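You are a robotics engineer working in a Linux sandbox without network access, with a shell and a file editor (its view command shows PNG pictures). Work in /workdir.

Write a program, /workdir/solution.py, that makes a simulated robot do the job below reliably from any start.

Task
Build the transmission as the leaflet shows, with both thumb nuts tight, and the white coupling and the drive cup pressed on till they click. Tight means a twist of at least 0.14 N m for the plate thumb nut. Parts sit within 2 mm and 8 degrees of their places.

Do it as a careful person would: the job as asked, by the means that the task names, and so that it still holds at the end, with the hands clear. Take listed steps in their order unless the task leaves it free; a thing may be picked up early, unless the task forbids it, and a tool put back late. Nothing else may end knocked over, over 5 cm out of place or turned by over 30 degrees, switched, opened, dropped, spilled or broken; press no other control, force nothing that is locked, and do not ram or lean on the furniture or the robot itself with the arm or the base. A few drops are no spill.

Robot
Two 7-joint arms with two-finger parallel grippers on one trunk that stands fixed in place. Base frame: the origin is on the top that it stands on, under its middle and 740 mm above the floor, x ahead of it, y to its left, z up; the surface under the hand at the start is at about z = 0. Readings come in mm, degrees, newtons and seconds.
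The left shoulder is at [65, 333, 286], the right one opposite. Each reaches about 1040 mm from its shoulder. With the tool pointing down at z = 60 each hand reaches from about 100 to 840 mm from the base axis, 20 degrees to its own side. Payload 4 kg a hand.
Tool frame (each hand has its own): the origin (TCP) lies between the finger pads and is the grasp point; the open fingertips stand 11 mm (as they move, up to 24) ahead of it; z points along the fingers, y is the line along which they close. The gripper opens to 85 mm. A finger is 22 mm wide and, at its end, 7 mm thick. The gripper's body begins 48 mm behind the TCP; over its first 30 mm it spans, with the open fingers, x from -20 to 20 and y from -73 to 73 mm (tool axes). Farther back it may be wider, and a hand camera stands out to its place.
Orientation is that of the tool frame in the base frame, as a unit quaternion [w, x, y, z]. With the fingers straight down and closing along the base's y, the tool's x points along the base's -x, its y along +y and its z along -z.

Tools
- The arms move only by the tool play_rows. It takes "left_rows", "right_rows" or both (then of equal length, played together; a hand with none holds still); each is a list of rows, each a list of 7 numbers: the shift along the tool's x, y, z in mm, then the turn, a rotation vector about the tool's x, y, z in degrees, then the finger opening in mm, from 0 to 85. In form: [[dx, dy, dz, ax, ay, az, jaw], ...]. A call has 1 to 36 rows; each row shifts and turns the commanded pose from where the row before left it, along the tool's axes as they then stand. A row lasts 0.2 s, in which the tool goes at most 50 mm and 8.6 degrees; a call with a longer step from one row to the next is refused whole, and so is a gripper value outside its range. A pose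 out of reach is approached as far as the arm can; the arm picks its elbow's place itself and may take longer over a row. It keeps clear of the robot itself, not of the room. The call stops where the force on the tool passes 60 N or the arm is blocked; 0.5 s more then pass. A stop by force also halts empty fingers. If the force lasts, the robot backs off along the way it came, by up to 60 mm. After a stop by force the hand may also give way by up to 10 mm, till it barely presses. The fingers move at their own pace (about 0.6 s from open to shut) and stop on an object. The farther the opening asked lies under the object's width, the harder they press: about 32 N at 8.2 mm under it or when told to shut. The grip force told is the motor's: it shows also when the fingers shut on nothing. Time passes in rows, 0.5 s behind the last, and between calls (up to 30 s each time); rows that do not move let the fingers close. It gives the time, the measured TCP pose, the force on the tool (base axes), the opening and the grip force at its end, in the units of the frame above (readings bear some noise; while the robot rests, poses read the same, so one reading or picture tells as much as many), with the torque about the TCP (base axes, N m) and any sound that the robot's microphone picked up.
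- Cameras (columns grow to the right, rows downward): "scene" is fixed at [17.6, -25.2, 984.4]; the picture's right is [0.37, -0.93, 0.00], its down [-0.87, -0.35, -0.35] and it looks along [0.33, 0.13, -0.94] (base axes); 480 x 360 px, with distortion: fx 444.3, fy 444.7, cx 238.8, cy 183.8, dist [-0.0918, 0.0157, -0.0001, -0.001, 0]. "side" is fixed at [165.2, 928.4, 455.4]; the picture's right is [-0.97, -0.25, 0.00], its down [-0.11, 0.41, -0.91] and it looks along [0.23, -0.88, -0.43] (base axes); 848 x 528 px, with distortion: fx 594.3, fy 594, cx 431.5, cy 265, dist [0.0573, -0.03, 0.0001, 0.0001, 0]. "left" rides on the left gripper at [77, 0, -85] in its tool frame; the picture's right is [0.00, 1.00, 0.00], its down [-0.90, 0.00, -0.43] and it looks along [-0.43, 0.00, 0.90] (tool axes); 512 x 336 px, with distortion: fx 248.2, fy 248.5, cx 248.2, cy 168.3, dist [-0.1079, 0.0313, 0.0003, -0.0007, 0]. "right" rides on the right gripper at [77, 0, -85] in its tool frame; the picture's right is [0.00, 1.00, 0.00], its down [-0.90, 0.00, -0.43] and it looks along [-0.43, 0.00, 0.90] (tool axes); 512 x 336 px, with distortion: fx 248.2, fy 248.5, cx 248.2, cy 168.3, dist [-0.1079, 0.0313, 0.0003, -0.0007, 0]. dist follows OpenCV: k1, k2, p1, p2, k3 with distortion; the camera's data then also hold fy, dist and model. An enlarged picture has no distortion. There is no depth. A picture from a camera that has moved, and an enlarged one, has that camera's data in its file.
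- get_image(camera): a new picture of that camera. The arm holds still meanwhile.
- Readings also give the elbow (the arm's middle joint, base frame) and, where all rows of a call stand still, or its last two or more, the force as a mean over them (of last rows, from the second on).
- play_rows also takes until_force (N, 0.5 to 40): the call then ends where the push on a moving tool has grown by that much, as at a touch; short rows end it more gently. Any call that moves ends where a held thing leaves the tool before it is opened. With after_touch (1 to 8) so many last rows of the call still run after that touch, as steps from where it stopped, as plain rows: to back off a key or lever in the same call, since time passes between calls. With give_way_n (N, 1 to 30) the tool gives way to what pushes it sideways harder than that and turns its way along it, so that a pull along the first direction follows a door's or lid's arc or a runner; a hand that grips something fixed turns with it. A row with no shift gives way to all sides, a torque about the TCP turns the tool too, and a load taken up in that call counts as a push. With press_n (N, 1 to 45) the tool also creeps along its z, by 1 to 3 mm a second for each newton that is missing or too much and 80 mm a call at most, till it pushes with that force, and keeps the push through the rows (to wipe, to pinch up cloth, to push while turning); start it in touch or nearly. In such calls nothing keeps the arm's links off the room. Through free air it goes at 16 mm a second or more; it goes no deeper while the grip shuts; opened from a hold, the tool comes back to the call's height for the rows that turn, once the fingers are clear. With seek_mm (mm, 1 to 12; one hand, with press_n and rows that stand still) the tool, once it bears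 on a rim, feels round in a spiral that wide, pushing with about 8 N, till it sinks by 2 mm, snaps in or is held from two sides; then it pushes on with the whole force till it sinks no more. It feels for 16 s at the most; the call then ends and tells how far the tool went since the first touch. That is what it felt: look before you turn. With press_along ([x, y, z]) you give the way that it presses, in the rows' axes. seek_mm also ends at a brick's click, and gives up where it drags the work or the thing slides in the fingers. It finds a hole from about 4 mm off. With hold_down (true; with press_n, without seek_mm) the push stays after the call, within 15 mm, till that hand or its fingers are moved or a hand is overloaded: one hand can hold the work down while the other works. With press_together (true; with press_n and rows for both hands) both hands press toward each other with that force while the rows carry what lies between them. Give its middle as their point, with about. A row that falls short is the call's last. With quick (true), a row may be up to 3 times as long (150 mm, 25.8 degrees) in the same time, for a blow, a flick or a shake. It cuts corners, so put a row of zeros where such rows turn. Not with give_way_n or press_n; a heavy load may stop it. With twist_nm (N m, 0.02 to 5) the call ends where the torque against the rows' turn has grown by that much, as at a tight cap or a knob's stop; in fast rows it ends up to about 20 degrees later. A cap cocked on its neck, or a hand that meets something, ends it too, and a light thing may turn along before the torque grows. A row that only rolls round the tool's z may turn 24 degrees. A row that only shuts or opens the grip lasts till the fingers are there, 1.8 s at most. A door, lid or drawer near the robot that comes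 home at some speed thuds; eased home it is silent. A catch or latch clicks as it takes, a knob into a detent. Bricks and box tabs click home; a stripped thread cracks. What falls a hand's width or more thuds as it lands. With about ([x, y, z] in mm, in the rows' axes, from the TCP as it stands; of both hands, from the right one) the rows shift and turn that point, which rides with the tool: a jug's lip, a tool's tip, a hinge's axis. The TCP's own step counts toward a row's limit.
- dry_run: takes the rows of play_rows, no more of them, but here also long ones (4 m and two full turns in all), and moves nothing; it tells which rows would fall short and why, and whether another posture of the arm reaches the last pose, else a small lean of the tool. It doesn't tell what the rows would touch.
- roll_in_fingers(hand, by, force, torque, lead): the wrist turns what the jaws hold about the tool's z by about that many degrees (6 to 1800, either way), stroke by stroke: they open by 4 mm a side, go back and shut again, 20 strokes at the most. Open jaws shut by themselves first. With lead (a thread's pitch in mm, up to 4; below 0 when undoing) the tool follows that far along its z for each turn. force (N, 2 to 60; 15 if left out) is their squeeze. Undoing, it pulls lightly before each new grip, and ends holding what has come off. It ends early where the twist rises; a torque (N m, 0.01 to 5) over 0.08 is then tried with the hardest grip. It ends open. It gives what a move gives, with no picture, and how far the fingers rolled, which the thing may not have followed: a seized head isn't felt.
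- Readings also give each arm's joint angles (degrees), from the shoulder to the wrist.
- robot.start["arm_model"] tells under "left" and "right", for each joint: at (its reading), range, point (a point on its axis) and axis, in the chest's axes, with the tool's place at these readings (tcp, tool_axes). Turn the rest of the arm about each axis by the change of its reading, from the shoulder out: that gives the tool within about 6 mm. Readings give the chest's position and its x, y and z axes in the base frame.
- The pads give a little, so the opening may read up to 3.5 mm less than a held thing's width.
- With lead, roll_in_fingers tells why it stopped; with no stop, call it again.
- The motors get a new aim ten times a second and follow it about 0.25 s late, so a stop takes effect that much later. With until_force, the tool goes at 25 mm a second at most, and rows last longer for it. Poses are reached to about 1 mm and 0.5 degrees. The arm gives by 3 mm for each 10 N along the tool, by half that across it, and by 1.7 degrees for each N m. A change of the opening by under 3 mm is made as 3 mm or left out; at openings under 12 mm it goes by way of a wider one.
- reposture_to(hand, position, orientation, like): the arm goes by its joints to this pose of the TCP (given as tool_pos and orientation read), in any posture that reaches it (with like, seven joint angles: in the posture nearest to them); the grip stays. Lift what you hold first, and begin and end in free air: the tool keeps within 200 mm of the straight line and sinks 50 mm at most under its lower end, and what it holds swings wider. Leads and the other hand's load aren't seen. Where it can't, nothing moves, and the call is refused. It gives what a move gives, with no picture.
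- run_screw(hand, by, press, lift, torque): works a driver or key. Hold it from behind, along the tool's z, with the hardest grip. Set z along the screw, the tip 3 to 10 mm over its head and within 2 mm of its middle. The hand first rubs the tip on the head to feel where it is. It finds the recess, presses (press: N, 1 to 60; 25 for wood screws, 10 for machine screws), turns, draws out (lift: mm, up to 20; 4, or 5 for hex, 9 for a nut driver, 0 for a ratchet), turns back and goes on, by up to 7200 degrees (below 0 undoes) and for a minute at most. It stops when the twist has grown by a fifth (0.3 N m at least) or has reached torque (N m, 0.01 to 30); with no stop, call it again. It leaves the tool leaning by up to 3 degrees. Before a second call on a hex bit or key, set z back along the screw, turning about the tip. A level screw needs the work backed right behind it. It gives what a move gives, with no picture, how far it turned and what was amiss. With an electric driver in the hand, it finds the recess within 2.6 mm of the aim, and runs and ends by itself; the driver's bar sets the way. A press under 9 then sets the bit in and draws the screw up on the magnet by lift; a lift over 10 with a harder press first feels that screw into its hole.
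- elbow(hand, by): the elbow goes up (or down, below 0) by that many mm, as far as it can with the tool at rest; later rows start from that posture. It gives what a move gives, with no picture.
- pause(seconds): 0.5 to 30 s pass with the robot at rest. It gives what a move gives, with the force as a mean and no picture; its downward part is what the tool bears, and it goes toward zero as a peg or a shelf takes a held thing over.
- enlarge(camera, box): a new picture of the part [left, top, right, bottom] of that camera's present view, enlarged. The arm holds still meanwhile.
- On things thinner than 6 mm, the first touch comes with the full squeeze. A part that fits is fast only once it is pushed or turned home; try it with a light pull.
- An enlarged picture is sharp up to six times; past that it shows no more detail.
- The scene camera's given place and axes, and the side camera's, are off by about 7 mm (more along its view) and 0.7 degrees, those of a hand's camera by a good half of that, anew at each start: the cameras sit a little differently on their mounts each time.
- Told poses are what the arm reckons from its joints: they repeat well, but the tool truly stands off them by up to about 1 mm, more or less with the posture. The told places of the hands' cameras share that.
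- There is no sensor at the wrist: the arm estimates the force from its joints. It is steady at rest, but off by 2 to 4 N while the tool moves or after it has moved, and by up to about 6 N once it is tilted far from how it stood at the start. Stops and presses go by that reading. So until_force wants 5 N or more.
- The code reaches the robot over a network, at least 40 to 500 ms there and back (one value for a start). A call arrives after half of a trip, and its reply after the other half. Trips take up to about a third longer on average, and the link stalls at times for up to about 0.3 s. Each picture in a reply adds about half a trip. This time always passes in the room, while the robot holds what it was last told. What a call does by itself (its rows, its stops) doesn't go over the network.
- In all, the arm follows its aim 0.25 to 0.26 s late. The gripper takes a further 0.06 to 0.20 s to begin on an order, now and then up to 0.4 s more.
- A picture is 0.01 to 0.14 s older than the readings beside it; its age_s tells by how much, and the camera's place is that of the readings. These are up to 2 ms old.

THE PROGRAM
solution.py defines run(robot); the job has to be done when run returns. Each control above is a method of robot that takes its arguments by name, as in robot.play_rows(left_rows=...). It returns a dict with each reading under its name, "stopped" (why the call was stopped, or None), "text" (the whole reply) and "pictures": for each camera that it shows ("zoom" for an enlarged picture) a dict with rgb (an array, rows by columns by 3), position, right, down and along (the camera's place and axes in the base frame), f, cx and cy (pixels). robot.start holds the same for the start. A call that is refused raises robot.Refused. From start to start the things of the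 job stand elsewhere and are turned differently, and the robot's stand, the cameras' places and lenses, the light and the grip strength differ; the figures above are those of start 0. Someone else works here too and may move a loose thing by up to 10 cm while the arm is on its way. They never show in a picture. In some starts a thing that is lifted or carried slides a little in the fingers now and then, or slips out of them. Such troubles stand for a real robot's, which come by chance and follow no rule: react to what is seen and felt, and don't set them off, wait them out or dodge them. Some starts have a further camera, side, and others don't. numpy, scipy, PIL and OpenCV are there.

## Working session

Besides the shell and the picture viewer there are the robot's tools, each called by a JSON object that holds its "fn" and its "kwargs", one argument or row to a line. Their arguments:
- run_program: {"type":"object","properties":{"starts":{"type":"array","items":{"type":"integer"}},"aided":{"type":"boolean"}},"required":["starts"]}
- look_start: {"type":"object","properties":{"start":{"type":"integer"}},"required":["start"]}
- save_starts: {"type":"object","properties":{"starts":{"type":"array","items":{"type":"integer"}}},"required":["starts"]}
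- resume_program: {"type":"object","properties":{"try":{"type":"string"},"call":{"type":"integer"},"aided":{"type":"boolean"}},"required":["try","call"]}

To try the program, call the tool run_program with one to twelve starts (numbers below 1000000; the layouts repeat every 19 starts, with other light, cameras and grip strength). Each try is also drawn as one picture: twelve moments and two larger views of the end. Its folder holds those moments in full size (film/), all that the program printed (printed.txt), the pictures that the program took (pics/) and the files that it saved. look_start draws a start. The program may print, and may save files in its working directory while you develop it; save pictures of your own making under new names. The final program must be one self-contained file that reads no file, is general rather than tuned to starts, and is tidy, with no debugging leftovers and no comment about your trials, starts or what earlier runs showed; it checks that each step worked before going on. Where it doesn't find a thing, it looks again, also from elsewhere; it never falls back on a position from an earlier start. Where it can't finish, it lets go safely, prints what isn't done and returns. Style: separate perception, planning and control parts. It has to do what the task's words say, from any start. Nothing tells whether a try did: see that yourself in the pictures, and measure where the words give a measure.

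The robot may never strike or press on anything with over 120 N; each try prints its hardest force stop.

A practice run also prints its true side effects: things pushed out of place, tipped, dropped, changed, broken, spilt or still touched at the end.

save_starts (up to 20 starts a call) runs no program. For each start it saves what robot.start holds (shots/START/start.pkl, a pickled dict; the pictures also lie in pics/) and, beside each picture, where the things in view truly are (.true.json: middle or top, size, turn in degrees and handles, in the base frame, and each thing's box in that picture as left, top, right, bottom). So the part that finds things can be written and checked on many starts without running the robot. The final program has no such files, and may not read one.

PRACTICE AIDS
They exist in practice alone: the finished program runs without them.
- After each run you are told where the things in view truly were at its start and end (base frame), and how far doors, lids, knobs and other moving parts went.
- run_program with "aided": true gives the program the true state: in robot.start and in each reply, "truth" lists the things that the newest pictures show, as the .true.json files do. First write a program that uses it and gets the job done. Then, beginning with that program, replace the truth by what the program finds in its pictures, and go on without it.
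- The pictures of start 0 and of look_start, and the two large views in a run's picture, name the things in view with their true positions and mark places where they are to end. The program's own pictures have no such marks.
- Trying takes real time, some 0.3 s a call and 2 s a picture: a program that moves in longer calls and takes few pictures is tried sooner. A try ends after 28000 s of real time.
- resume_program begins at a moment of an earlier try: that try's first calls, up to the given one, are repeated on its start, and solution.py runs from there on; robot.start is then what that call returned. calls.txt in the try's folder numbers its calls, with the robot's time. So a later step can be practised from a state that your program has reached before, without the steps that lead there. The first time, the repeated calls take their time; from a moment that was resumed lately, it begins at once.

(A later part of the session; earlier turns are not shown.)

```bash
cd /workdir; cat src/d_scene.py
```

```text
# ======================================================================================
# Perception: what lies on the table
# ======================================================================================

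CELL = 2.0
CLUTTER_TOP = 19.0
SURE, LIKELY = 0.45, 0.2  # scores of a part that needs no second guess, and of one that counts at all


def misfit(part, seat):
    """How far a part is beside a seat and over it, and how much it leans."""
    off = apply(inverse(seat), part.middle) - part.shape.middle
    tilt = lean(inverse(seat) @ part.pose)
    return math.hypot(*off[:2]), off[2], min(tilt, 180 - tilt) if part.kind.reversible else tilt


@dataclass(eq=False)
class Scene:
    """What is known of the table and the things on it."""
    right: float = -430.0  # the table's edges, beyond which there may be walls
    left: float = 430.0
    far: float = 600.0
    leaflet: Solid = None
    mats: list = field(default_factory=list)
    leads: list = field(default_factory=list)
    clutter: list = field(default_factory=list)
    base: np.ndarray = None
    loose: list = field(default_factory=list)
    slots: list = field(default_factory=leaflet_steps)
    doubt: np.ndarray = None                      # a place round which things may have changed
    mistaken: list = field(default_factory=list)  # guesses of parts that a close look did not bear out
    failed: list = field(default_factory=list)    # tool poses at which something went wrong
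    awkward: list = field(default_factory=list)   # places at which a part could not be gripped

    def floor(self, points):
        """The height of the table or mat under points."""
        level = np.zeros(points.shape[:-1])
        for mat in self.mats:
            level[mat.distance(points * (1, 1, 0) + (0, 0, 1)) <= 0] = MAT_TOP
        return level

    def relief(self, points):
        """The height of the table, mat or assembly under points."""
        tops = [part.shape.relief(apply(inverse(part.pose), points)) + part.pose[2, 3] for part in self.assembly()]
        return np.max([self.floor(points), *tops], 0)

    def assembly(self, without=None):
        if self.base is None:
            return []
        return [part_at(BASE, self.base)] + [s.part(self.base) for s in self.slots if s.filled and s is not without]

    def covered(self):
        return any(slot.filled and slot.kind is PLATE for slot in self.slots)

    def on_assembly(self, part):
        return self.base is not None and self.relief(part.middle[None])[0] > MAT_TOP

    def fixtures(self):
        return [*COLUMNS.values(), *MAST] + [self.leaflet] * (self.leaflet is not None)

    def obstacles(self):
        return self.fixtures() + self.assembly() + self.loose + self.clutter + self.leads

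    def needed(self, kind):
        return sum(slot.kind is kind and not slot.filled for slot in self.slots)

    def missing(self, kind):
        return max(0, self.needed(kind) - sum(part.kind is kind for part in self.loose))

    def claim(self):
        """Gives the loose parts that seem to have landed in an empty slot of their kind to that slot."""
        for slot, part in itertools.product(self.slots, self.loose):
            if part.kind is slot.kind and not slot.filled and part in self.loose:
                if (np.abs(misfit(part, slot.pose(self.base))) < (3, 4.5, 15)).all():
                    slot.filled = True
                    self.loose.remove(part)

    def question(self, slot):
        """Asks for a new look at what a slot's part has to go on, and at its surroundings."""
        self.doubt = slot.pose(self.base)[:3, 3]
        for other in self.slots:
            hosts = other.kind is slot.host and abs(other.x - slot.x) < 1 and slot.z - other.z < 10
            if other.filled and (hosts or slot.kind is PLATE and other.kind in (*GEARS, SLEEVE)):
                other.done = False

    def at_hand(self, kind):
        """The loose parts of a kind; one that lies on the assembly has to go first."""
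        parts = [part for part in self.loose if part.kind is kind]
        return [part for part in parts if self.on_assembly(part)] or parts


class Overhead:
    """A map of one level over the table, with each colour's share of the views that show a cell."""

    def __init__(self, views, hiders, level=MAT_TOP):
        fields = [view.on_level(grid(*((0, size) for size in view.rgb.shape[1::-1])), level) for view in views]
        low, high = np.vstack(fields).min(0) // CELL * CELL, np.vstack(fields).max(0)
        xs, ys = np.arange(max(low[0], -40), min(high[0], 760), CELL), np.arange(max(low[1], -800), min(high[1], 800), CELL)
        self.cells = grid(xs, ys, [level]).reshape(len(xs), len(ys), 3)
        votes = np.zeros((len(Colour), len(xs), len(ys)), np.float32)
        for view, corners in zip(views, fields):
            i, j = np.nonzero(np.outer((xs > corners[:, 0].min()) & (xs < corners[:, 0].max()),
                                       (ys > corners[:, 1].min()) & (ys < corners[:, 1].max())))
            shown = view.shows(self.cells[i, j], hiders)
            i, j = i[shown], j[shown]
            columns, rows = np.round(view.project(self.cells[i, j])).astype(int).T
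            votes[view.colours[rows, columns], i, j] += 1 / view.grain(corners.mean(0)) ** 2
        self.seen = votes.sum(0) > 0
        self.shares = votes / np.maximum(votes.sum(0), 1e-6)
        self.bare = self.shares[Colour.WOOD] + self.shares[Colour.MAT] > 0.55

    def blobs(self, mask, thinnest, smallest):
        """The cells of each patch in a mask, the largest first."""
        size = round(thinnest / CELL)
        labels, _ = ndimage.label(ndimage.binary_opening(mask, np.ones((size, size))))
        found = [self.cells[where][labels[where] == number]
                 for number, where in enumerate(ndimage.find_objects(labels), 1)]
        return sorted((cells for cells in found if len(cells) * CELL ** 2 >= smallest), key=len, reverse=True)

    def on_table(self, scene):
        x, y = self.cells[..., 0], self.cells[..., 1]
        return self.seen & (y > scene.right + 8) & (y < scene.left - 8) & (x < scene.far - 8)


def rectangle(cells):
    """The pose (x along the long side), length and width of the smallest rectangle round cells."""
    (x, y), (length, width), angle = cv2.minAreaRect(cells[:, :2].astype(np.float32))
    if width > length:
        length, width, angle = width, length, angle + 90
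    return shift(x, y) @ turn("z", angle), length + CELL, width + CELL


def slab(cells, rim, top):
    pose, length, width = rectangle(cells)
    return box((-length / 2 - rim, -width / 2 - rim, -10), (length / 2 + rim, width / 2 + rim, top), pose)


def on_mats(scene, chart):
    """The cells that lie within a mat's wooden rim."""
    inside = scene.floor(chart.cells) > 0
    return ndimage.binary_erosion(inside, iterations=4) & chart.seen


def read_room(scene, views):
    """Finds the table's edges, the mats, the leads and the leaflet."""
    chart = Overhead(views, [*COLUMNS.values(), *MAST])

    def extent(axis, share):
        bare = chart.bare.sum(1 - axis) / np.maximum(chart.seen.sum(1 - axis), 50)
        places = np.moveaxis(chart.cells, axis, 0)[ndimage.median_filter(bare, 9) > share, 0, axis]
        return places.min(), places.max()

    (scene.right, scene.left), scene.far = extent(1, 0.45), extent(0, 0.25)[1]
    teal = ndimage.binary_closing(chart.shares[Colour.MAT] >= 0.5, np.ones((5, 5)))
    scene.mats = [slab(cells, 2.5, MAT_TOP) for cells in chart.blobs(teal, 6, 5000)]
    bright = chart.shares[[Colour.BLUE, Colour.BRASS, Colour.OTHER]].sum(0) > 0.4
    scene.leads = [slab(cells, 6, CLUTTER_TOP) for cells in chart.blobs(bright & on_mats(scene, chart), 2, 400)
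                   if rectangle(cells)[1] > 130]
    for cells in chart.blobs(chart.on_table(scene) & ~chart.bare, 10, 24000)[:1]:
        rows = np.unique(cells[:, 1])
        front = np.array([cells[cells[:, 1] == y, 0].min() for y in rows])
        slope = np.median((front[40:] - front[:-40]) / (rows[40:] - rows[:-40]))
        offset = np.median(front - slope * rows)
        edge = rows[abs(front - slope * rows - offset) < 10]
        middle = (edge[0] + edge[-1]) / 2
        foot = shift(offset + slope * middle - 2, middle) @ turn("z", -math.degrees(math.atan(slope)))
        scene.leaflet = leaflet_stand(foot, (edge[-1] - edge[0]) * math.hypot(1, slope) + 8)


def views_of(point, views, hiders=(), most=3):
    """The views that show a place best: those with the finest grain that hold its surroundings too."""
    around = point + grid((-14, 0, 14), (-14, 0, 14), (0, 15))
    shares = [view.shows(around, hiders).mean() for view in views]
    ranked = sorted((view.grain(point) / share ** 3, k) for k, (view, share) in enumerate(zip(views, shares))
                    if share > 0.4)
    chosen = []
    for _, k in ranked:
        if all(np.linalg.norm(views[k].eye - other.eye) > 10 for other in chosen):
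            chosen.append(views[k])
    return chosen[:most]


def colour_share(colours, points, views, hiders=()):
    """The share of the visible points that have one of the colours."""
    seen = [sample(view.colours, view.project(points)[None], cv2.INTER_NEAREST)[0][view.shows(points, hiders)]
            for view in views]
    return np.isin(np.concatenate(seen), colours).sum() / max(sum(map(len, seen)), 1)


def red_patches(chart):
    return chart.blobs(ndimage.binary_closing(chart.shares[Colour.RED] >= 0.4, np.ones((5, 5))), 10, 3000)


def find_plate(kind, views, scene, hiders):
    """The base or the loose upper plate: the red patch that its outline fits best."""
    best = None
    for cells in red_patches(Overhead(views, hiders)):
        rough, _, _ = rectangle(cells)
        ends = apply(rough, [(-60, 0, 20), (0, 0, 20), (60, 0, 20)])
        chosen = list(dict.fromkeys(view for end in ends for view in views_of(end, views, hiders, 2)))
        levels = [0] if kind is BASE else [PLATE_REST, scene.floor(ends).max()]
        for level, flip in itertools.product(levels, (0, 180)):
            poses = [shift(z=level) @ rough @ turn("z", flip + a) for a in span(4, 2)]
            pose = search(kind.shape, poses, grid(span(24, 2), span(24, 2), [0]), chosen, 2, hiders)
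            pose = fit(kind.shape, pose, chosen, (5, 5, 0.3, 0.1, 0.1, 3), hiders, (4, 3, 2, 1.5, 1))
            score = agreement(kind.shape, pose, chosen, hiders, 2 if kind is BASE else 1)
            margin = apply(pose, grid(span(80, 8), (-35, 35), [16 if kind is BASE else 0]))
            on_block = colour_share((Colour.WOOD, Colour.MAT), margin, chosen) < 0.5
            if score > (best.score if best else LIKELY) and on_block == (kind is BASE):
                best = part_at(kind, pose, score)
    return best


def red_evidence(view, scene, place):
    """A map of the distance from red in a view, and the rays to the red near a place that the base's isn't."""
    red = view.colours == Colour.RED
    spots = view.on_level(np.argwhere(red[::9, ::9])[:, ::-1] * 9, LOWER_TOP - PLATE_THICKNESS / 2)
    lower = Solid(PLATE.shape, scene.base @ shift(z=LOWER_TOP - PLATE_THICKNESS))
    spots = spots[(lower.distance(spots) > 6) & (np.linalg.norm((spots - place)[:, :2], axis=1) < 140)]
    distances = cv2.distanceTransform(np.uint8(~red), cv2.DIST_L2, 3) * view.grain(place)
    return distances, unit(spots[view.shows(spots, scene.fixtures())] - view.eye)


def cover_red(start, views, evidence):
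    """The plate's pose near a start in which it lies on red in all views, and covers what red is unexplained."""
    face, middle = grid(span(80, 16), (-22, 22), [PLATE_THICKNESS / 2]), PLATE.shape.middle

    def residuals(step):
        pose, found = start @ twist(step), []
        for view, (distances, rays) in zip(views, evidence):
            eye, ways = apply(inverse(pose), view.eye), rays @ pose[:3, :3]
            hits = eye + ways * (middle[2] - eye[2]) / ways[:, 2:]
            pixels = view.project(apply(pose, face))
            found += [ndimage.map_coordinates(distances, pixels.T[::-1], float, order=1),
                      np.maximum(PLATE.shape.distance(hits), 0) / 3]
        return np.concatenate(found)

    return start @ twist(optimize.least_squares(residuals, np.zeros(6), x_scale=10, loss="soft_l1", max_nfev=30).x)


def seek_fallen_plate(views, scene):
    """Poses of the upper plate as it may lie askew on other things."""
    hiders = scene.fixtures() + scene.assembly()
    for level in (15, 45, 75):
        for cells in red_patches(Overhead(views, scene.fixtures(), level)):
            rough, place = shift(z=level) @ rectangle(cells)[0], cells.mean(0)
            chosen = [view for view in views if view.shows(cells[::20]).mean() > 0.2]
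            evidence = [red_evidence(view, scene, place) for view in chosen]
            if sum(len(rays) for _, rays in evidence) < 30:
                continue
            pose = cover_red(rough, chosen, evidence)
            for flip in (0, 180):
                found = fit(PLATE.shape, pose @ turn("z", flip), chosen, (9, 9, 9, 9, 5, 5), hiders, (5, 4, 3, 2, 1.5, 1))
                yield part_at(PLATE, found, agreement(PLATE.shape, found, chosen, hiders, 1))


def colour_match(kind, pose, views, on_assembly):
    """How well a part's silhouette holds its colours and stands out from its surroundings."""
    if kind is PLATE:
        return 1.0
    fitting, own, apart = [], [], []
    for view in views:
        covered = view.silhouette(kind.shape, pose)
        size = 2 * max(1, round(1.2 / view.grain(pose[:3, 3]))) + 1
        grown = cv2.dilate(covered, np.ones((size, size)))
        inside = view.colours[covered > 0]
        outside = view.colours[cv2.dilate(grown, np.ones((size, size))) > grown]
        if len(inside) > 50 and len(outside):
            fitting.append(np.isin(inside, (*kind.colours, Colour.GLARE)).mean())
            own.append((inside == kind.colours[0]).mean() + 0.4 * (inside == Colour.GLARE).mean())
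            apart.append(max(np.isin(outside, (Colour.WOOD, Colour.MAT, Colour.RED)).mean(), 0.7 * on_assembly))
    if not own:
        return 0.0
    proof = min(max(own) / 0.25, 1)
    return np.mean(fitting) * (0.6 + 0.4 * proof) * (0.3 + 0.7 * np.mean(apart))


def rated(kind, pose, views, scene, hiders):
    """A guess with its score: by edges, by colours and by how usual such a pose is."""
    part = part_at(kind, pose)
    usual = 1 if lean(pose) < 10 else 0.85 if lean(pose) < 150 else 0.75
    if kind is BEARING and pose[2, 3] < PEG_SHOULDER - 3.5:
        usual *= 0.85
    if gap(apply(pose, kind.shape.edges[::3, :3]), hiders) < -4.5:
        usual *= 0.5
    usual *= 0.7 ** sum(guess.kind is kind and guess.distance(part.middle) < 2 for guess in scene.mistaken)
    colours = colour_match(kind, pose, views, scene.on_assembly(part))
    part.score = usual * colours * agreement(kind.shape, pose, views, hiders)
    return part


def best_of(parts):
    return max(parts, key=lambda part: part.score)


def seek_upright(kind, cells, views, scene, hiders):
    """The best upright pose of a kind with its axis through one of the cells."""
    middle, found = cells.mean(0) * (1, 1, 0), []
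    levels = {*scene.floor(middle + grid(span(12, 6), span(12, 6), [0])), *[PEG_SHOULDER] * (kind is BEARING)}
    for level in levels:
        pose = search(kind.shape, [shift(*middle[:2], level)], cells * (1, 1, 0) - middle, views, 1.2, hiders)
        pose = fit(kind.shape, pose, views, (3, 3, 0.3, 0.2, 0.2, 1), hiders, (2, 1.5, 1, 0.7))
        found.append(rated(kind, pose, views, scene, hiders))
    return best_of(found)


def seek_fallen(kind, cells, views, scene, hiders, anyhow=False):
    """The best pose of a kind that rests with its middle over one of the cells: in one of its
    usual leans, or anyhow, as it may when it has dropped onto other things."""
    middle, found, reach = cells.mean(0) * (1, 1, 0), [], 110
    offsets = cells[:, :2] - middle[:2]
    ground = scene.relief(middle + grid(span(reach, 1), span(reach, 1), [0])).reshape(2 * reach + 1, -1)
    for tilt in range(0, 91 if kind.reversible else 181, 15) if anyhow else kind.rests:
        poses, shifts = [], []
        for way in range(0, 360, 15 if tilt % 180 else 360):
            pose = turn("z", way) @ turn("y", tilt) @ shift(*-kind.shape.middle)
            rims = apply(pose, kind.shape.edges[::3, :3])
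            i, j = np.clip(np.round(offsets[:, None] + rims[:, :2]).astype(int) + reach, 0, 2 * reach).T
            heights = (ground[i, j].T - rims[:, 2]).max(1)
            usual = np.median(heights)
            poses.append(shift(*middle[:2], usual) @ pose)
            shifts.append(np.vstack([np.c_[offsets, heights - usual + rise] for rise in (0, 5)[:1 + anyhow]]))
        pose = search(kind.shape, poses, shifts, views[:2 + anyhow], 1.5, () if anyhow else hiders)
        spread = (3, 3, 3, 1, 10, 10) if anyhow else (3, 3, 0.3, 1, 3, 10)
        pose = fit(kind.shape, pose, views, spread, hiders, (3, 2.5, 2, 1.5, 1.2, 1, 0.7),
                   axes=spun_like(np.eye(4), pose @ turn("y", -tilt)) if tilt % 180 else np.eye(4))
        found.append(rated(kind, pose, views, scene, hiders))
        found[-1].score *= 0.9 ** anyhow
    return best_of(found)


def patches(scene, views, hiders):
    """The patches of cells that may be parts. Steel mirrors the table, so that only a sleeve's top shows."""
    found = []
    for level in (14, 34):
        chart = Overhead(views, hiders, level)
        leads = np.zeros(chart.seen.shape, bool)
        for lead in scene.leads:
            leads |= lead.distance(chart.cells * (1, 1, 0)) < 0
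        for cells in chart.blobs(chart.on_table(scene) & ~chart.bare & ~leads, 6, 90):
            known = any(np.linalg.norm(other[:, :2] - cells[:, :2].mean(0), axis=1).min() < 5 for other in found)
            if rectangle(cells)[1] < 130 and not known:
                found.append(cells)
    around = grid((-8, 0, 8), (-8, 0, 8), [0])
    return [np.unique((cells[:, None] + around).reshape(-1, 3), axis=0) for cells in found]


def assembly_tiles(scene):
    """Patches of cells that cover the assembly and its near surroundings."""
    tile = grid(span(24, CELL), span(26, CELL), [0])
    return [apply(scene.base, tile + (x, y, 35)) for x in span(96, 48) for y in (-26, 26)]


def guess_parts(kinds, cells, views, scene, hiders, anyhow):
    """Poses of the kinds that could account for a patch of cells."""
    kinds = [kind for kind in kinds if anyhow or colour_share((kind.colours[0], Colour.GLARE), cells, views) > 0.02]
    guesses = [seek_fallen(kind, cells, views, scene, hiders, True) if anyhow else
               seek_upright(kind, cells, views, scene, hiders) for kind in kinds]
    if not anyhow and all(part.score < SURE for part in guesses):
        guesses += [seek_fallen(kind, cells, views, scene, hiders) for kind in kinds]
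    return guesses


def find_round_parts(scene, views, least, anyhow=False):
    """Adds the small parts that are missing from the scene, as far as the views show them with a least score."""
    tried = {}
    while kinds := [kind for kind in ROUND_KINDS if scene.missing(kind)]:
        hiders, guesses = scene.fixtures() + scene.assembly() + scene.loose, []
        for cells in patches(scene, views, hiders) + assembly_tiles(scene) * anyhow:
            near = [solid for solid in hiders if solid.distance(cells).min() < 60]
            chosen, key = views_of(cells.mean(0), views, [] if anyhow else near), cells.tobytes()
            if chosen and key not in tried:
                tried[key] = guess_parts(kinds, cells, chosen, scene, near, anyhow)
            guesses += tried.get(key, [])
        added = []
        for part in sorted(guesses, key=lambda part: -part.score):
            clear = all(other.distance(part.middle) > 3 for other in scene.loose + scene.assembly()[1:])
            if scene.missing(part.kind) and clear and part.score > max(least, 0.6 * added[0].score if added else 0):
                part.unsure = anyhow or part.score < 0.3 or lean(part.pose) > 10
                scene.loose.append(part)
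                added.append(part)
        if not added:
            break


def find_in_empty_slots(scene, views):
    """Adds missing parts that seem to have dropped into an empty slot of their kind."""
    for slot in scene.slots:
        seat = slot.part(scene.base)
        refuted = any(guess.kind is slot.kind and seat.distance(guess.middle) < 2 for guess in scene.mistaken)
        if scene.missing(slot.kind) and not (slot.filled or refuted) and (chosen := views_of(seat.middle, views)):
            found = find_in_slot(slot, chosen, scene)
            found.unsure = True
            scene.loose += [found] * bool(found.score > slot.kind.evident)


def read_clutter(scene, views):
    """Whatever else stands on the mats or the table: holders and pegs."""
    chart = Overhead(views, scene.fixtures() + scene.assembly() + scene.loose + scene.leads)
    odd = chart.blobs(on_mats(scene, chart) & (chart.shares[Colour.WOOD] > 0.3), 2, 8)
    odd += chart.blobs(chart.on_table(scene) & ~chart.bare, 6, 150)
    clutter = [slab(cells, 0, CLUTTER_TOP) for cells in odd]
    for part in scene.loose:
        raised = abs(part.pose[2, 3] - PEG_SHOULDER) < 2.5 and lean(part.pose) < 10 and not scene.on_assembly(part)
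        if raised and part.kind is BEARING:
            clutter.append(post(5, -10, BEARING.height - 0.5, part.pose))
        if raised and part.kind is PLATE:
            clutter += [post(6, -10, 20, part.pose @ shift(x)) for x in STUDS]
    return clutter


def look_over(scene, views, anyhow=False):
    """Brings the scene up to date where the views show it. Parts may lie anyhow once one has dropped."""
    def unseen(solids):
        return [solid for solid in solids if len(views_of(solid.middle, views, scene.fixtures())) < 2]

    scene.loose = unseen(scene.loose)
    if scene.missing(PLATE):
        plate = find_plate(PLATE, views, scene, scene.fixtures() + scene.assembly())
        if anyhow and not (plate and plate.score > 0.7):
            plate = max(filter(None, (plate, *seek_fallen_plate(views, scene))), key=lambda p: p.score, default=None)
        scene.loose += [plate] if plate and plate.score > 0.3 else []
    if anyhow:
        find_in_empty_slots(scene, views)
        find_round_parts(scene, views, 0.35)
        find_round_parts(scene, views, 0.3, anyhow=True)
    find_round_parts(scene, views, LIKELY)
    scene.clutter = unseen(scene.clutter) + read_clutter(scene, views)


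# ======================================================================================
# Perception: close looks
# ======================================================================================

def sunk(part, scene):
    """How far a part seems to be under the level that it rests on."""
    rims = apply(part.pose, part.shape.edges[:, :3])
    depths = [(scene.relief(rims) - rims[:, 2]).max()]
    depths += [level - part.pose[2, 3] for kind, level in PEGGED.items() if part.kind is kind]
    return min(depths, key=abs)


def settled(part, views, scene, hiders):
    """A part found roughly, measured finely in close views. They tell its height less well than its rest does."""
    kind, pose = part.kind, part.pose
    tilts = [0.3 if lean(pose) < 2 else 5] * 2
    spin = 3 if kind is PLATE else tilts[0]
    reaches = (2.5, 2) * (kind is PLATE) + (1.5, 1, 0.7, 0.5, 0.4)
    pose = fit(kind.shape, pose, views, (2, 2, 2, *tilts, spin), hiders, reaches)
    found = rated(kind, pose, views, scene, hiders)
    if abs(depth := sunk(found, scene)) < 2.5:
        found.pose = fit(kind.shape, shift(z=0.7 * depth) @ pose, views, (2, 2, 0.01, *tilts, spin), hiders)
    return found


def neighbours(part, scene):
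    return [other for other in scene.fixtures() + scene.assembly() + scene.loose
            if other is not part and other.distance(part.middle) < 120]


def find_again(part, views, scene):
    """A loose part as close views show it, or None if it is no longer near its place."""
    kind, hiders = part.kind, neighbours(part, scene)
    poses = [part.pose @ turn("z", a) for a in (span(2, 1) if kind is PLATE else [0])]
    pose = search(kind.shape, poses, grid(span(8, 1), span(8, 1), span(2, 2)), views, 1, hiders)
    found = settled(part_at(kind, pose), views, scene, hiders)
    if kind is not PLATE and (found.score < SURE or lean(pose) > 2):
        cells = part.middle + grid(span(10, 1.5), span(10, 1.5), [0])
        guesses = [seek_upright(kind, cells, views, scene, hiders), seek_fallen(kind, cells, views, scene, hiders)]
        found = best_of([found] + [settled(guess, views, scene, hiders) for guess in guesses])
        if found.score < 0.35:
            guess = seek_fallen(kind, cells, views, scene, hiders, anyhow=True)
            found = best_of([found, settled(guess, views, scene, hiders)])
    return found if found.score > LIKELY else None


def still_there(part, views, last, hiders):
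    """Whether the last view shows a part about as well as the earlier ones did, if it can show it at all."""
    if len(last.outline(part.shape, part.pose, hiders)[0]) < 40:
        return True
    return agreement(part.shape, part.pose, [last], hiders) > 0.45 * agreement(part.shape, part.pose, views, hiders)


def find_base_again(views, scene, guesses, doubtful=None):
    """The base in close views of the assembly, or None if it is near none of the guesses.
    The part in a doubtful slot is not relied on."""
    base, *built = scene.assembly()
    covered = scene.covered() and not (doubtful and doubtful.kind is PLATE)
    lead, found = next(part for part in built if part.kind is PLATE) if covered else base, []
    for guess in guesses:
        move = shift(*guess[:2, 3]) @ turn("z", heading(guess)) @ inverse(base.pose)
        others = [Solid(part.shape, move @ part.pose) for part in (base, *built) if part is not lead]
        pose = search(lead.shape, [move @ lead.pose @ turn("z", a) for a in span(1.5, 1.5)],
                      grid(span(7, 0.8), span(7, 0.8), span(1.5, 1.5)), views, 0.8, others)
        pose = fit(lead.shape, pose, views, (3, 3, 1.5, 0.15, 0.15, 2), others, (2, 1.5, 1, 0.7, 0.5, 0.4))
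        found.append(part_at(BASE, pose @ inverse(lead.pose) @ base.pose, agreement(lead.shape, pose, views, others)))
    return best_of(found) if found and best_of(found).score > 0.35 else None


def find_moved_base(views, scene):
    """The base in views of the table, wherever it now stands; or None."""
    chart = Overhead(views, scene.fixtures(), UPPER_TOP if scene.covered() else LOWER_TOP)
    guesses = [rectangle(cells)[0] @ turn("z", flip) for cells in red_patches(chart) for flip in (0, 180)]
    guesses = [guess for guess in guesses if abs(heading(inverse(scene.base) @ guess)) < 100
               and np.linalg.norm((guess - scene.base)[:3, 3]) < 150]
    return find_base_again(views, scene, guesses)


def find_seat(slot, views, scene):
    """A slot's pose, measured on the very part that it is to go on or into. The last view counts most."""
    parts = scene.assembly()
    host = min((part for part in parts if part.kind is slot.host),
               key=lambda part: np.linalg.norm(part.middle - slot.pose(scene.base)[:3, 3]))
    hiders = [part for part in parts if part is not host]
    pose = fit(host.shape, host.pose, views, (0.7, 0.7, 0.3, 0.05, 0.05, 0.3), hiders, (1, 0.7, 0.5, 0.4))
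    if len(views) > 2:
        pose = fit(host.shape, pose, views[-1:], (0.3, 0.3, 0.2, 0.05, 0.05, 0.1), hiders, (0.6, 0.4, 0.3))
    return pose @ inverse(host.pose) @ slot.pose(scene.base)


def find_in_hand(kind, expected, tool, views):
    """A held part as the hand's camera sees it. It may have slid or turned between the pads."""
    def guess(start, spread):
        pose = fit(kind.shape, start, views, spread, (), (1.2, 1, 0.7, 0.5, 0.4, 0.3, 0.3), expected, tool)
        return part_at(kind, pose, agreement(kind.shape, pose, views, (), 0.2))

    pivot, shifts = tool @ shift(z=20), grid(span(6, 0.5), [0], span(8, 0.5)) @ tool[:3, :3].T
    poses = [pivot @ turn("y", angle) @ inverse(pivot) @ expected for angle in (0, -6, 6, -12, 12, -20, 20)]
    starts = [expected] + [search(kind.shape, choice, shifts, views, 0.4) for choice in (poses[:1], poses)]
    steady = guess(expected, (0.7, 0.6, 0.4, 0.5, 1.5, 0.7))
    slid = [guess(start, (2, 0.6, 2, 0.5, 3, 0.7)) for start in starts]
    slid[0].score *= 1.1
    small = np.linalg.norm(((steady.pose - expected)[:3, 3] @ tool[:3, :3])[::2]) < 0.9
    return steady if small and steady.score > 0.8 * best_of(slid).score else best_of(slid)


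def find_in_slot(slot, views, scene):
    """The slot's part as it sits at or near its place."""
    shape, seat = slot.kind.shape, slot.pose(scene.base)
    hiders, guesses = scene.assembly(without=slot), []
    for start in (seat, search(shape, [seat], grid(span(3, 1), span(3, 1), np.arange(0, 10)), views, 0.6, hiders)):
        pose = fit(shape, start, views, (2, 2, 3, 4, 4, 1), hiders, (1.2, 1, 0.7, 0.5, 0.4, 0.4))
        score = agreement(shape, pose, views, hiders) * colour_match(slot.kind, pose, views, True)
        guesses.append(part_at(slot.kind, pose, score))
    return best_of(guesses)
```

```bash
cd /workdir; cat src/e_plan.py src/f_grasp.py
```

```text
# ======================================================================================
# Planning: reach
# ======================================================================================

class Chain:
    """The kinematics of one arm."""

    def __init__(self, start, hand):
        model, chest = start["arm_model"][hand], np.array(start["chest position"], float)
        self.zero, self.limits = np.array(model["at"], float), np.array(model["range"], float)
        self.points, self.axes = np.array(model["point"]) + chest, unit(np.array(model["axis"], float))
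        self.tool = frame(np.array(model["tool_axes"]).T, model["tcp"] + chest)
        self.crosses = [np.cross(np.eye(3), axis) for axis in self.axes]

    def forward(self, joints):
        """The tool's pose, and a point on and the direction of each joint's axis."""
        rotation, offset, points, axes = np.eye(3), np.zeros(3), [], []
        for angle, point, axis, cross in zip(np.radians(joints - self.zero), self.points, self.axes, self.crosses):
            points.append(rotation @ point + offset)
            axes.append(rotation @ axis)
            rotation = rotation @ (np.eye(3) + math.sin(angle) * cross + (1 - math.cos(angle)) * cross @ cross)
            offset = points[-1] - rotation @ point
        return frame(rotation, offset) @ self.tool, np.array(points), np.array(axes)

    def solve(self, pose, near=None):
        """The joint angles for a tool pose with the elbow up, or None if the joints don't allow it."""
        wrist = pose[:3, 3] - WRIST_LENGTH * pose[:3, 2] - self.points[1]
        if not 230 < np.linalg.norm(wrist) < 735:
            return None
        if near is None:
            azimuth = math.degrees(math.atan2(wrist[1], wrist[0])) * self.axes[0][2]
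            near = np.array([azimuth, 30, 0, 100, 0, 50, 0])
            near[6] = heading(inverse(self.forward(near)[0]) @ pose) * np.sign(self.axes[6] @ self.tool[:3, 2])
        joints = np.array(near, float)
        for _ in range(25):
            now, points, axes = self.forward(joints)
            error = np.r_[pose[:3, 3] - now[:3, 3],
                          300 * Rotation.from_matrix(pose[:3, :3] @ now[:3, :3].T).as_rotvec(),
                          -300 * math.radians(joints[2])]
            if abs(error).max() < 0.3:
                joints = (joints + 180) % 360 - 180
                return joints if self.margin(joints) > 0 else None
            slope = np.vstack([np.cross(axes, now[:3, 3] - points).T, 300 * axes.T, 300 * np.eye(7)[2]])
            step = np.linalg.solve(slope.T @ slope + 50 * np.eye(7), slope.T @ error)
            joints += np.degrees(step / max(1, abs(step).max() / 0.5))
        return None

    def margin(self, joints):
        """How far the joints are from their ends, from a stretched elbow and from a straight wrist."""
        ends = np.minimum(joints - self.limits[:, 0], self.limits[:, 1] - joints) - (5, 5, 5, 2.5, 5, 4, 12)
        return min(ends.min(), joints[3] - 18, abs(joints[5]) - 9)


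# ======================================================================================
# Planning: free room and routes
# ======================================================================================

PARKED = np.array([0.0, -10, 0, 68, 0, 62, 0])
TRAVEL_HEIGHT = 100.0  # of the lowest point of hand and load; the finished transmission is lower


def arm_solids(chain, joints):
    """An arm at rest, as the other one has to keep clear of it."""
    tool, points, _ = chain.forward(joints)
    bones = ((points[1], points[3], 60), (points[3], points[5], 58), (points[5], tool[:3, 3], 80))
    return [post(radius, -50, np.linalg.norm(end - start) + 40, along(start, end)) for start, end, radius in bones]


def rough_place(tool):
    return *np.round(tool[:3, 3] / 20), *np.round(40 * tool[:3, 1:3].ravel())


class Room:
    """The free room of one arm, with one loose part or one slot's part left out."""

    def __init__(self, scene, hand, chain, other_arm, without=None):
        self.chain, self.column, self.failed = chain, COLUMNS[hand], scene.failed
        walls = [box((-900, -2000, -800), (2000, scene.right, 2000)), box((-900, scene.left, -800), (2000, 2000, 2000)),
                 box((scene.far + 20, -2000, -800), (2000, 2000, 2000))]
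        self.hard = walls + other_arm + [solid for solid in scene.fixtures() if solid is not self.column]
        self.ground = scene.mats + [box((-900, -2000, -50), (2000, 2000, 0))]
        self.built, self.barred = scene.assembly(without), set()
        self.things = [part for part in scene.loose if part is not without] + scene.clutter + scene.leads

    def link_gap(self, postures):
        """How far the arm's links stay from everything, over several postures."""
        joints = np.array([self.chain.forward(posture) for posture in postures], dtype=object)
        tools, points = np.stack(joints[:, 0]), np.stack(joints[:, 1])
        flange = tools[:, :3, 3] - 190 * tools[:, :3, 2]
        upper = np.linspace(points[:, 1], points[:, 3], 9)[2:].reshape(-1, 3)
        lower = np.vstack([np.linspace(points[:, 3], points[:, 5], 8), np.linspace(points[:, 5], flange, 4)]).reshape(-1, 3)
        return min(gap(np.vstack([upper, lower]), self.hard + self.ground + self.built + self.things, 54),
                   gap(lower, [self.column], 50))

    def hand_cost(self, tool, opening, width):
        """A price for how near the hand comes to things on its way down and as it shuts; None if too near."""
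        spread = apply(tool, hand_points(opening))
        closing = np.vstack([spread, apply(tool, hand_points(width))])
        if gap(closing, self.ground + self.built) < 0.8:
            return None
        swept = np.vstack([closing] + [spread + (0, 0, rise) for rise in (14, 35, 70)])
        things, hard = gap(swept, self.things), gap(swept, self.hard + [self.column])
        if things < 1.5 or hard < 8 or gap(swept, self.built) < 0.8:
            return None
        repeats = sum((tool[:3, 1] @ other[:3, 1]) ** 8 for other in self.failed
                      if np.linalg.norm((tool - other)[:3, 3]) < 20)
        return max(0, 8 - things) / 2.5 + max(0, 30 - hard) / 8 + 3 * repeats

    def worth_trying(self, tool, width):
        """A quick test: the fingertips are over the ground, and the arm hasn't failed to stand about there."""
        tips = grid((-PAD_HALF_WIDTH, PAD_HALF_WIDTH), (-width / 2 - 8, width / 2 + 8), [fingertip(width)])
        return rough_place(tool) not in self.barred and gap(apply(tool, tips), self.ground) > 0.8

    def posture(self, tool, near=None):
        """The joint angles for a tool pose and a price for them, or None if the arm can't stand so."""
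        joints = self.chain.solve(tool, near)
        if joints is None or (room := self.link_gap([joints])) < 5:
            self.barred.add(rough_place(tool))
            return None
        return joints, max(0, 14 - self.chain.margin(joints)) / 5 + max(0, 30 - room) / 10

    def everything(self):
        return self.hard + [self.column] + self.ground + self.built + self.things

    def stand(self, tool, outline):
        """The joint angles for a tool pose in free air, or None."""
        found = self.posture(tool) if gap(apply(tool, outline), self.everything()) > 10 else None
        return found[0] if found else None

    def passable(self, start, end, outline):
        """Whether the straight way between two postures is free for the arm and the points of hand and load."""
        postures = np.linspace(start, end, math.ceil(abs(end - start).max() / 5) + 2)
        tools = [self.chain.forward(posture)[0] for posture in postures]

        def hand_gap(chosen):
            return gap(np.vstack([apply(tool, outline) for tool in chosen]), self.everything())

        at_ends = min(hand_gap([tools[0], tools[-1]]), self.link_gap([start, end]))
        return min(hand_gap(tools), self.link_gap(postures)) > min(18, at_ends - 2)

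    def route(self, start, end, outline):
        """The postures by which the arm gets from one to another."""
        if self.passable(start, end, outline):
            return [end]
        vias = [PARKED]
        for share, rise in itertools.product((0.5, 0, 1), (60, 150, 260)):
            between = start + share * (end - start)
            tool = shift(z=rise) @ self.chain.forward(between)[0]
            inward = (330, 0.55 * self.column.pose[1, 3], tool[2, 3]) - tool[:3, 3]
            for pull in (0, 0.5, 1):
                found = self.posture(shift(*(pull * inward)) @ tool, between)
                vias += [found[0]] if found and found[1] < 3 else []
        nodes = [start, *vias, end]
        free = cache(lambda a, b: self.passable(nodes[a], nodes[b], outline))
        ways = [(0, *via, len(nodes) - 1) for count in (1, 2)
                for via in itertools.permutations(range(1, len(nodes) - 1), count)]
        for way in sorted(ways, key=lambda way: sum(20 + abs(nodes[a] - nodes[b])[:6].max() for a, b in zip(way, way[1:]))):
            if free(*way[:2]) and free(*way[-2:]) and free(*way[1:3]):
                return [nodes[k] for k in way[1:]]
        raise Trouble("there is no free way for the arm")


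# ======================================================================================
# Planning: where to look from
# ======================================================================================

def camera_at(camera, position, tilt=0.0, yaw=180.0):
    """The tool's pose, fingers down, that puts its camera at a position."""
    facing = turn("z", yaw) @ turn("y", tilt) @ TOOL_DOWN
    return shift(*(position - (facing @ camera.mount)[:3, 3])) @ facing


def survey_poses(hand, camera):
    """Poses from which a hand's camera sees its half of the table."""
    side = np.sign(COLUMNS[hand].pose[1, 3])
    return [camera_at(camera, (x, side * y, 420), tilt)
            for x, y, tilt in ((460, 330, 13), (460, 110, 13), (300, 110, 0), (310, 330, 0))]


def search_poses(camera, place):
    """Poses from which a hand's camera sees the surroundings of a place, from several sides."""
    return [camera_at(camera, apply(shift(*place[:2]) @ turn("z", yaw), (-85, 0, 320)), 0, yaw)
            for yaw in (180, 100, 260, 20, 140, 220, 60, 300)]


def calibration_poses(hand, base):
    """Poses that show the base from several sides and distances."""
    side = np.sign(COLUMNS[hand].pose[1, 3])
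    return [shift(base[0, 3] + off, base[1, 3] + 0.7 * off, z) @ turn("z", 180 + side * yaw) @ TOOL_DOWN
            for yaw, off, z in ((-90, 0, 135), (0, 0, 200), (0, 30, 135), (0, -40, 135), (90, 0, 135), (170, 0, 135))]


def lookouts(room, camera, hover, outline, riders, hiders, points):
    """Two poses near a hover pose from which the camera shows points well, and from different sides."""
    middle, choices = points.mean(0), []
    upright = frame(Rotation.align_vectors([(0, 0, -1)], [hover[:3, 2]])[0].as_matrix() @ hover[:3, :3], hover[:3, 3])
    offsets = [(0, 0)] + [(reach * math.cos(a), reach * math.sin(a))
                          for reach in (45, 75, 110) for a in np.radians(range(0, 360, 30))]
    for (pose, worth), offset in itertools.product(((hover, 1), (shift(z=30) @ upright, 0.5)), offsets):
        tool = shift(*offset) @ pose
        shown = camera.would_show(points, tool, hiders + [Solid(rider.shape, tool @ rider.pose) for rider in riders])
        choices.append((worth * shown ** 2 / (1 + math.hypot(*offset) / 200), tool))
    chosen = []
    for _ in range(2):
        def merit(choice):
            rays = [unit((tool @ camera.mount)[:3, 3] - middle) for tool in (choice[1], *chosen)]
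            return choice[0] * min(angle_between(*rays), 22) if chosen else choice[0]

        free = (tool for _, tool in sorted(choices, key=merit, reverse=True) if room.stand(tool, outline) is not None)
        chosen += itertools.islice(free, 1)
    if len(chosen) < 2:
        raise Trouble("there is no place to look from")
    return chosen[::-1]


# ======================================================================================
# Planning: grips and transfers
# ======================================================================================

HANDY = (250, 0, 0)  # the place that both hands reach best
DRAG = 24.0          # how far a part is drawn at a time


@dataclass(eq=False)
class Grip:
    tool: np.ndarray  # in the part's frame
    width: float
    tilt: float
    cost: float


def pad_places(tilt):
    """Where a part's axis may leave the pads: how far beside their middle, and how far behind their tips."""
    if abs(tilt) < 22:
        return [(0, 0)]
    cos, sin, places = math.cos(math.radians(tilt)) + 1e-9, math.sin(math.radians(tilt)), []
    for depth in (3.5, 5.5, 8, 11.5, 15):  # by which the pads' leading corner passes the axis
        beside = min(depth / cos, 2 * PAD_HALF_WIDTH)
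        places.append((math.copysign(1, tilt) * (beside - PAD_HALF_WIDTH), (depth - beside * cos) / abs(sin)))
    return places


@cache
def grips(kind):
    """The ways to hold a kind of part, the best first."""
    if kind is PLATE:
        return [Grip(shift(x) @ turn("z", way) @ TOOL_DOWN @ shift(z=-fingertip(56) - rise), 56, 0, rise + abs(x) / 5)
                for x in (0, 30, -30) for rise in (0, 2, 4) for way in (0, 180)]
    found = []
    tilts = (0, 5, -5, 10, -10, 15, -15, 22, -22, 30, -30, 40, -40, 50, -50, 60, -60, 75, -75, 90, -90)
    for (rank, (z0, z1, width)), tilt, share in itertools.product(enumerate(kind.zones), tilts, (1, 0.7, 1.5)):
        tip, axis = fingertip(width), grid([0], [0], np.arange(z0, z1, 0.25) + 0.125)
        lowest = z1 - min(share * kind.hold, z1 - z0)
        for beside, behind in pad_places(tilt):
            tool = shift(z=lowest) @ turn("y", tilt) @ TOOL_DOWN @ shift(beside, 0, behind - tip)
            local = apply(inverse(tool), axis)
            depth = np.minimum(PAD_HALF_WIDTH - abs(local[:, 0]), tip - local[:, 2])
            contact = 0.25 * (depth > 0).sum()
            if contact < 0.55 * kind.hold or depth.max() < 2.4 or share > 1 and not tilt:
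                continue
            cost = abs(tilt) / (12 if tilt > 0 else 8) + 4 * max(0, 1 - contact / kind.hold) + 1.5 * rank
            cost += max(0, min(6, kind.hold) - depth.max()) / 3 + 0.2 * (share > 1)
            found.append(Grip(tool, width, tilt, cost))
            if not kind.reversible and 30 <= abs(tilt) <= 60:
                found.append(Grip(shift(z=z0 + z1) @ turn("x", 180) @ tool, width, 180 - abs(tilt), cost + 6))
    clear = [grip for grip in found if kind.shape.distance(apply(grip.tool, hand_points(grip.width + 3))).min() > 0]
    return sorted(clear, key=lambda grip: grip.cost)


@dataclass(eq=False)
class Stance:
    """How the hand stands at a part's pose, and over it."""
    part: np.ndarray
    opening: float
    rise: float
    joints: np.ndarray
    cost: float


@dataclass(eq=False)
class Transfer:
    """Which hand takes which part, and how. Without a slot, the part is only moved for a better grip."""
    hand: str
    part: Part
    grip: Grip
    pick: Stance
    place: Stance
    slot: Slot
    cost: float


def spins(pose, kind):
    """The poses that a part can't be told from, as far as they offer a grip from above."""
    if kind is PLATE:
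        return [pose]
    flipped = pose @ shift(z=kind.height) @ turn("x", 180)
    ends = [end for end in (pose, flipped) if lean(end) < 105] if kind.reversible else [pose]
    return [spun_like(end, turn("y", -90) if lean(end) > 10 else np.eye(4)) @ turn("z", angle)
            for end in ends for angle in range(0, 360, 15)]


def alike(part, model):
    """Of the poses that a part can't be told from, the one that is turned most like a model."""
    pose = part.pose
    if part.kind is PLATE:
        return pose
    if part.kind.reversible and pose[:3, 2] @ model[:3, 2] < 0:
        pose = pose @ shift(z=part.kind.height) @ turn("x", 180)
    return spun_like(pose, model)


def centred(pose, grip):
    """A part's pose in the tool's frame, after the pads have pushed it into their middle."""
    planned = inverse(grip.tool)
    error = untwist(pose @ grip.tool)
    return twist(error * (1, 0, 1, 0, 1, 0)) @ planned


def best_stance(room, kind, poses, grip, openings, near, mouth=0.0):
    """The cheapest way to stand at one of a part's poses with a grip, or None."""
    best = None
    for pose in poses:
        tool = pose @ grip.tool
        if lean(tool) < 88 or not room.worth_trying(tool, grip.width) or (found := room.posture(tool)) is None:
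            continue
        joints, cost = found
        cost += abs(joints[6] - near[6]) / 250 + (180 - lean(tool)) / 40
        if best and cost >= best.cost:
            continue
        costs = [(price + 0.7 * k, opening) for k, opening in enumerate(openings)
                 if (price := room.hand_cost(tool, opening, grip.width)) is not None]
        lowest = min(apply(tool, hand_points(openings[0]))[:, 2].min(), Solid(kind.shape, pose).corners()[:, 2].min())
        rise = max(TRAVEL_HEIGHT - lowest, mouth + 25 - pose[2, 3])
        if costs and (above := room.posture(shift(z=rise) @ tool, joints)):
            cost += min(costs)[0] + above[1] / 2
            if best is None or cost < best.cost:
                best = Stance(pose, min(costs)[1], rise, above[0], cost)
    return best


def free_spots(scene, most=4):
    """Bare places on the table or a mat, far from other things and within easy reach."""
    places = grid(np.arange(140, 460, 20), np.arange(-300, 301, 20), [0])
    around = scene.floor(places[:, None] + circle(26, 0)[::8, :3])
    places[:, 2] = scene.floor(places)
    room = np.min([solid.distance(places + (0, 0, 3)) for solid in scene.obstacles()], 0)
    room[np.ptp(around, axis=1) > 0] = 0
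    worth, spots = np.minimum(room, 50) - np.linalg.norm((places - HANDY) / (12, 25, 4), axis=1), []
    for k in np.argsort(-worth):
        if room[k] > 24 and all(np.linalg.norm(places[k] - spot) > 70 for spot in spots):
            spots.append(places[k])
    return [shift(*spot) for spot in spots[:most]]


def resting_poses(kind, scene, tilt):
    """The poses in which a kind may be let go at free spots, to rest with a lean. Squat parts may fall a little."""
    pose = turn("y", tilt) @ shift(*-kind.shape.middle)
    fall = 0 if kind.height > 22 or kind is PLATE else 3 if tilt else 6
    pose = shift(z=fall - apply(pose, kind.shape.edges[:, :3])[:, 2].min()) @ pose
    poses = [spot @ turn("z", way) @ pose for spot in free_spots(scene) for way in range(0, 360, 30)]
    return [pose @ turn("z", spin) for pose in poses for spin in (0, 180)[:1 + bool(tilt)]
            if gap(apply(pose, kind.shape.edges[::3, :3]), scene.obstacles()) > 5]


def plan_transfer(scene, slot, rooms, postures, busy):
    """The cheapest transfer of a loose part into a slot. Where there is none, one to a free spot that brings
    it nearer to upright or within better reach, or else None. rooms(hand, part) gives an arm's free room."""
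    kind, seat = slot.kind, shift(z=slot.kind.drop) @ slot.pose(scene.base)
    parts, rooms = scene.at_hand(kind), cache(rooms)
    if not parts:
        raise Trouble(f"no {kind.name} is in sight")

    @cache
    def pick_with(grip, hand, part):
        openings = [min(grip.width + extra, FULL_OPENING) for extra in (16, 9)]
        return best_stance(rooms(hand, part), kind, spins(part.pose, kind), grip, openings, postures[hand])

    def cheapest(choices, targets, goal):
        best = None
        for grip, hand, part in itertools.product(choices, postures, parts):
            cost = grip.cost + 1.5 * (hand != busy)
            if best and cost + 1.5 >= best.cost:
                continue
            pick = pick_with(grip, hand, part)
            if pick is None or best and cost + pick.cost >= best.cost:
                continue
            place = best_stance(rooms(hand, part), kind, targets, grip, [grip.width + 8], pick.joints, slot.mouth)
            if place and (best is None or cost + pick.cost + place.cost < best.cost):
                best = Transfer(hand, part, grip, pick, place, goal, cost + pick.cost + place.cost)
        return best

    plan = cheapest([grip for grip in grips(kind) if abs(grip.tilt) <= kind.most_tilt], spins(seat, kind), slot)
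    most = max(lean(part.pose) for part in parts) + 20
    for tilt in (0, *(tilt for tilt in kind.rests if 35 < tilt < min(most, 100))):
        plan = plan or cheapest(grips(kind), resting_poses(kind, scene, tilt), None)
    return plan


@dataclass(eq=False)
class Visit:
    """Which hand goes to a part, and how it meets it: to one in a slot, or to a loose one that it draws some way."""
    hand: str
    grip: Grip
    place: Stance
    slot: Slot = None
    way: np.ndarray = None


def fingertips_on(height, tilt=0):
    """The shut fingers, standing on something of a height."""
    corner = PAD_HALF_WIDTH * math.sin(math.radians(tilt))
    return Grip(shift(z=height + corner) @ turn("y", tilt) @ TOOL_DOWN @ shift(z=-fingertip(0)), 0, tilt, 0)


def plan_visit(scene, slot, rooms, postures, busy):
    """The cheapest way to stand straight over a slot's part: round a nut, with shut fingers
    on cup or coupling, and well clear of anything else."""
    kind, visits = slot.kind, []
    grip, opening = fingertips_on(kind.height if kind in FASTENED else TRAVEL_HEIGHT - slot.z), 0
    if kind is NUT:
        grip, opening = grips(NUT)[0], grips(NUT)[0].width + 8
    for hand, joints in postures.items():
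        if place := best_stance(rooms(hand, slot), kind, spins(slot.pose(scene.base), kind), grip, [opening], joints):
            visits.append(Visit(hand, grip, place, slot))
    if not visits:
        raise Trouble(f"the {slot.name} is out of reach")
    return min(visits, key=lambda visit: visit.place.cost + 2.5 * (visit.hand != busy))


def plan_drag(scene, part, rooms, postures):
    """How to draw a part that can't be gripped toward free room, under the shut fingertips."""
    rims = apply(part.pose, part.shape.edges[::3, :3])
    others = [solid for solid in scene.obstacles() if solid is not part]

    def worth(way):
        room = sum(min(gap(rims + share * way, [solid]), 20) for solid in others for share in (0.4, 1))
        return room - np.linalg.norm(part.middle + way - HANDY) / 10

    ways = sorted(circle(DRAG, 0)[::6, :3], key=worth, reverse=True)[:5]
    for way, ahead, tilt, hand in itertools.product(ways, (0, 4, 8), (0, 25), postures):
        spot = part.middle + ahead * unit(way)
        column = spot + grid(span(6, 3), span(6, 3), span(30, 1))
        grip = fingertips_on(column[part.distance(column) < 1, 2].max(initial=spot[2]) - spot[2], tilt)
        room, poses = rooms(hand, part), [shift(*spot) @ turn("z", angle) for angle in range(0, 360, 15)]
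        place = best_stance(room, part.kind, poses, grip, [0], postures[hand])
        if place and best_stance(room, part.kind, [shift(*way) @ place.part], grip, [0], place.joints):
            return Visit(hand, grip, place, way=way)
    raise Trouble(f"the {part.kind.name} is out of reach")
```

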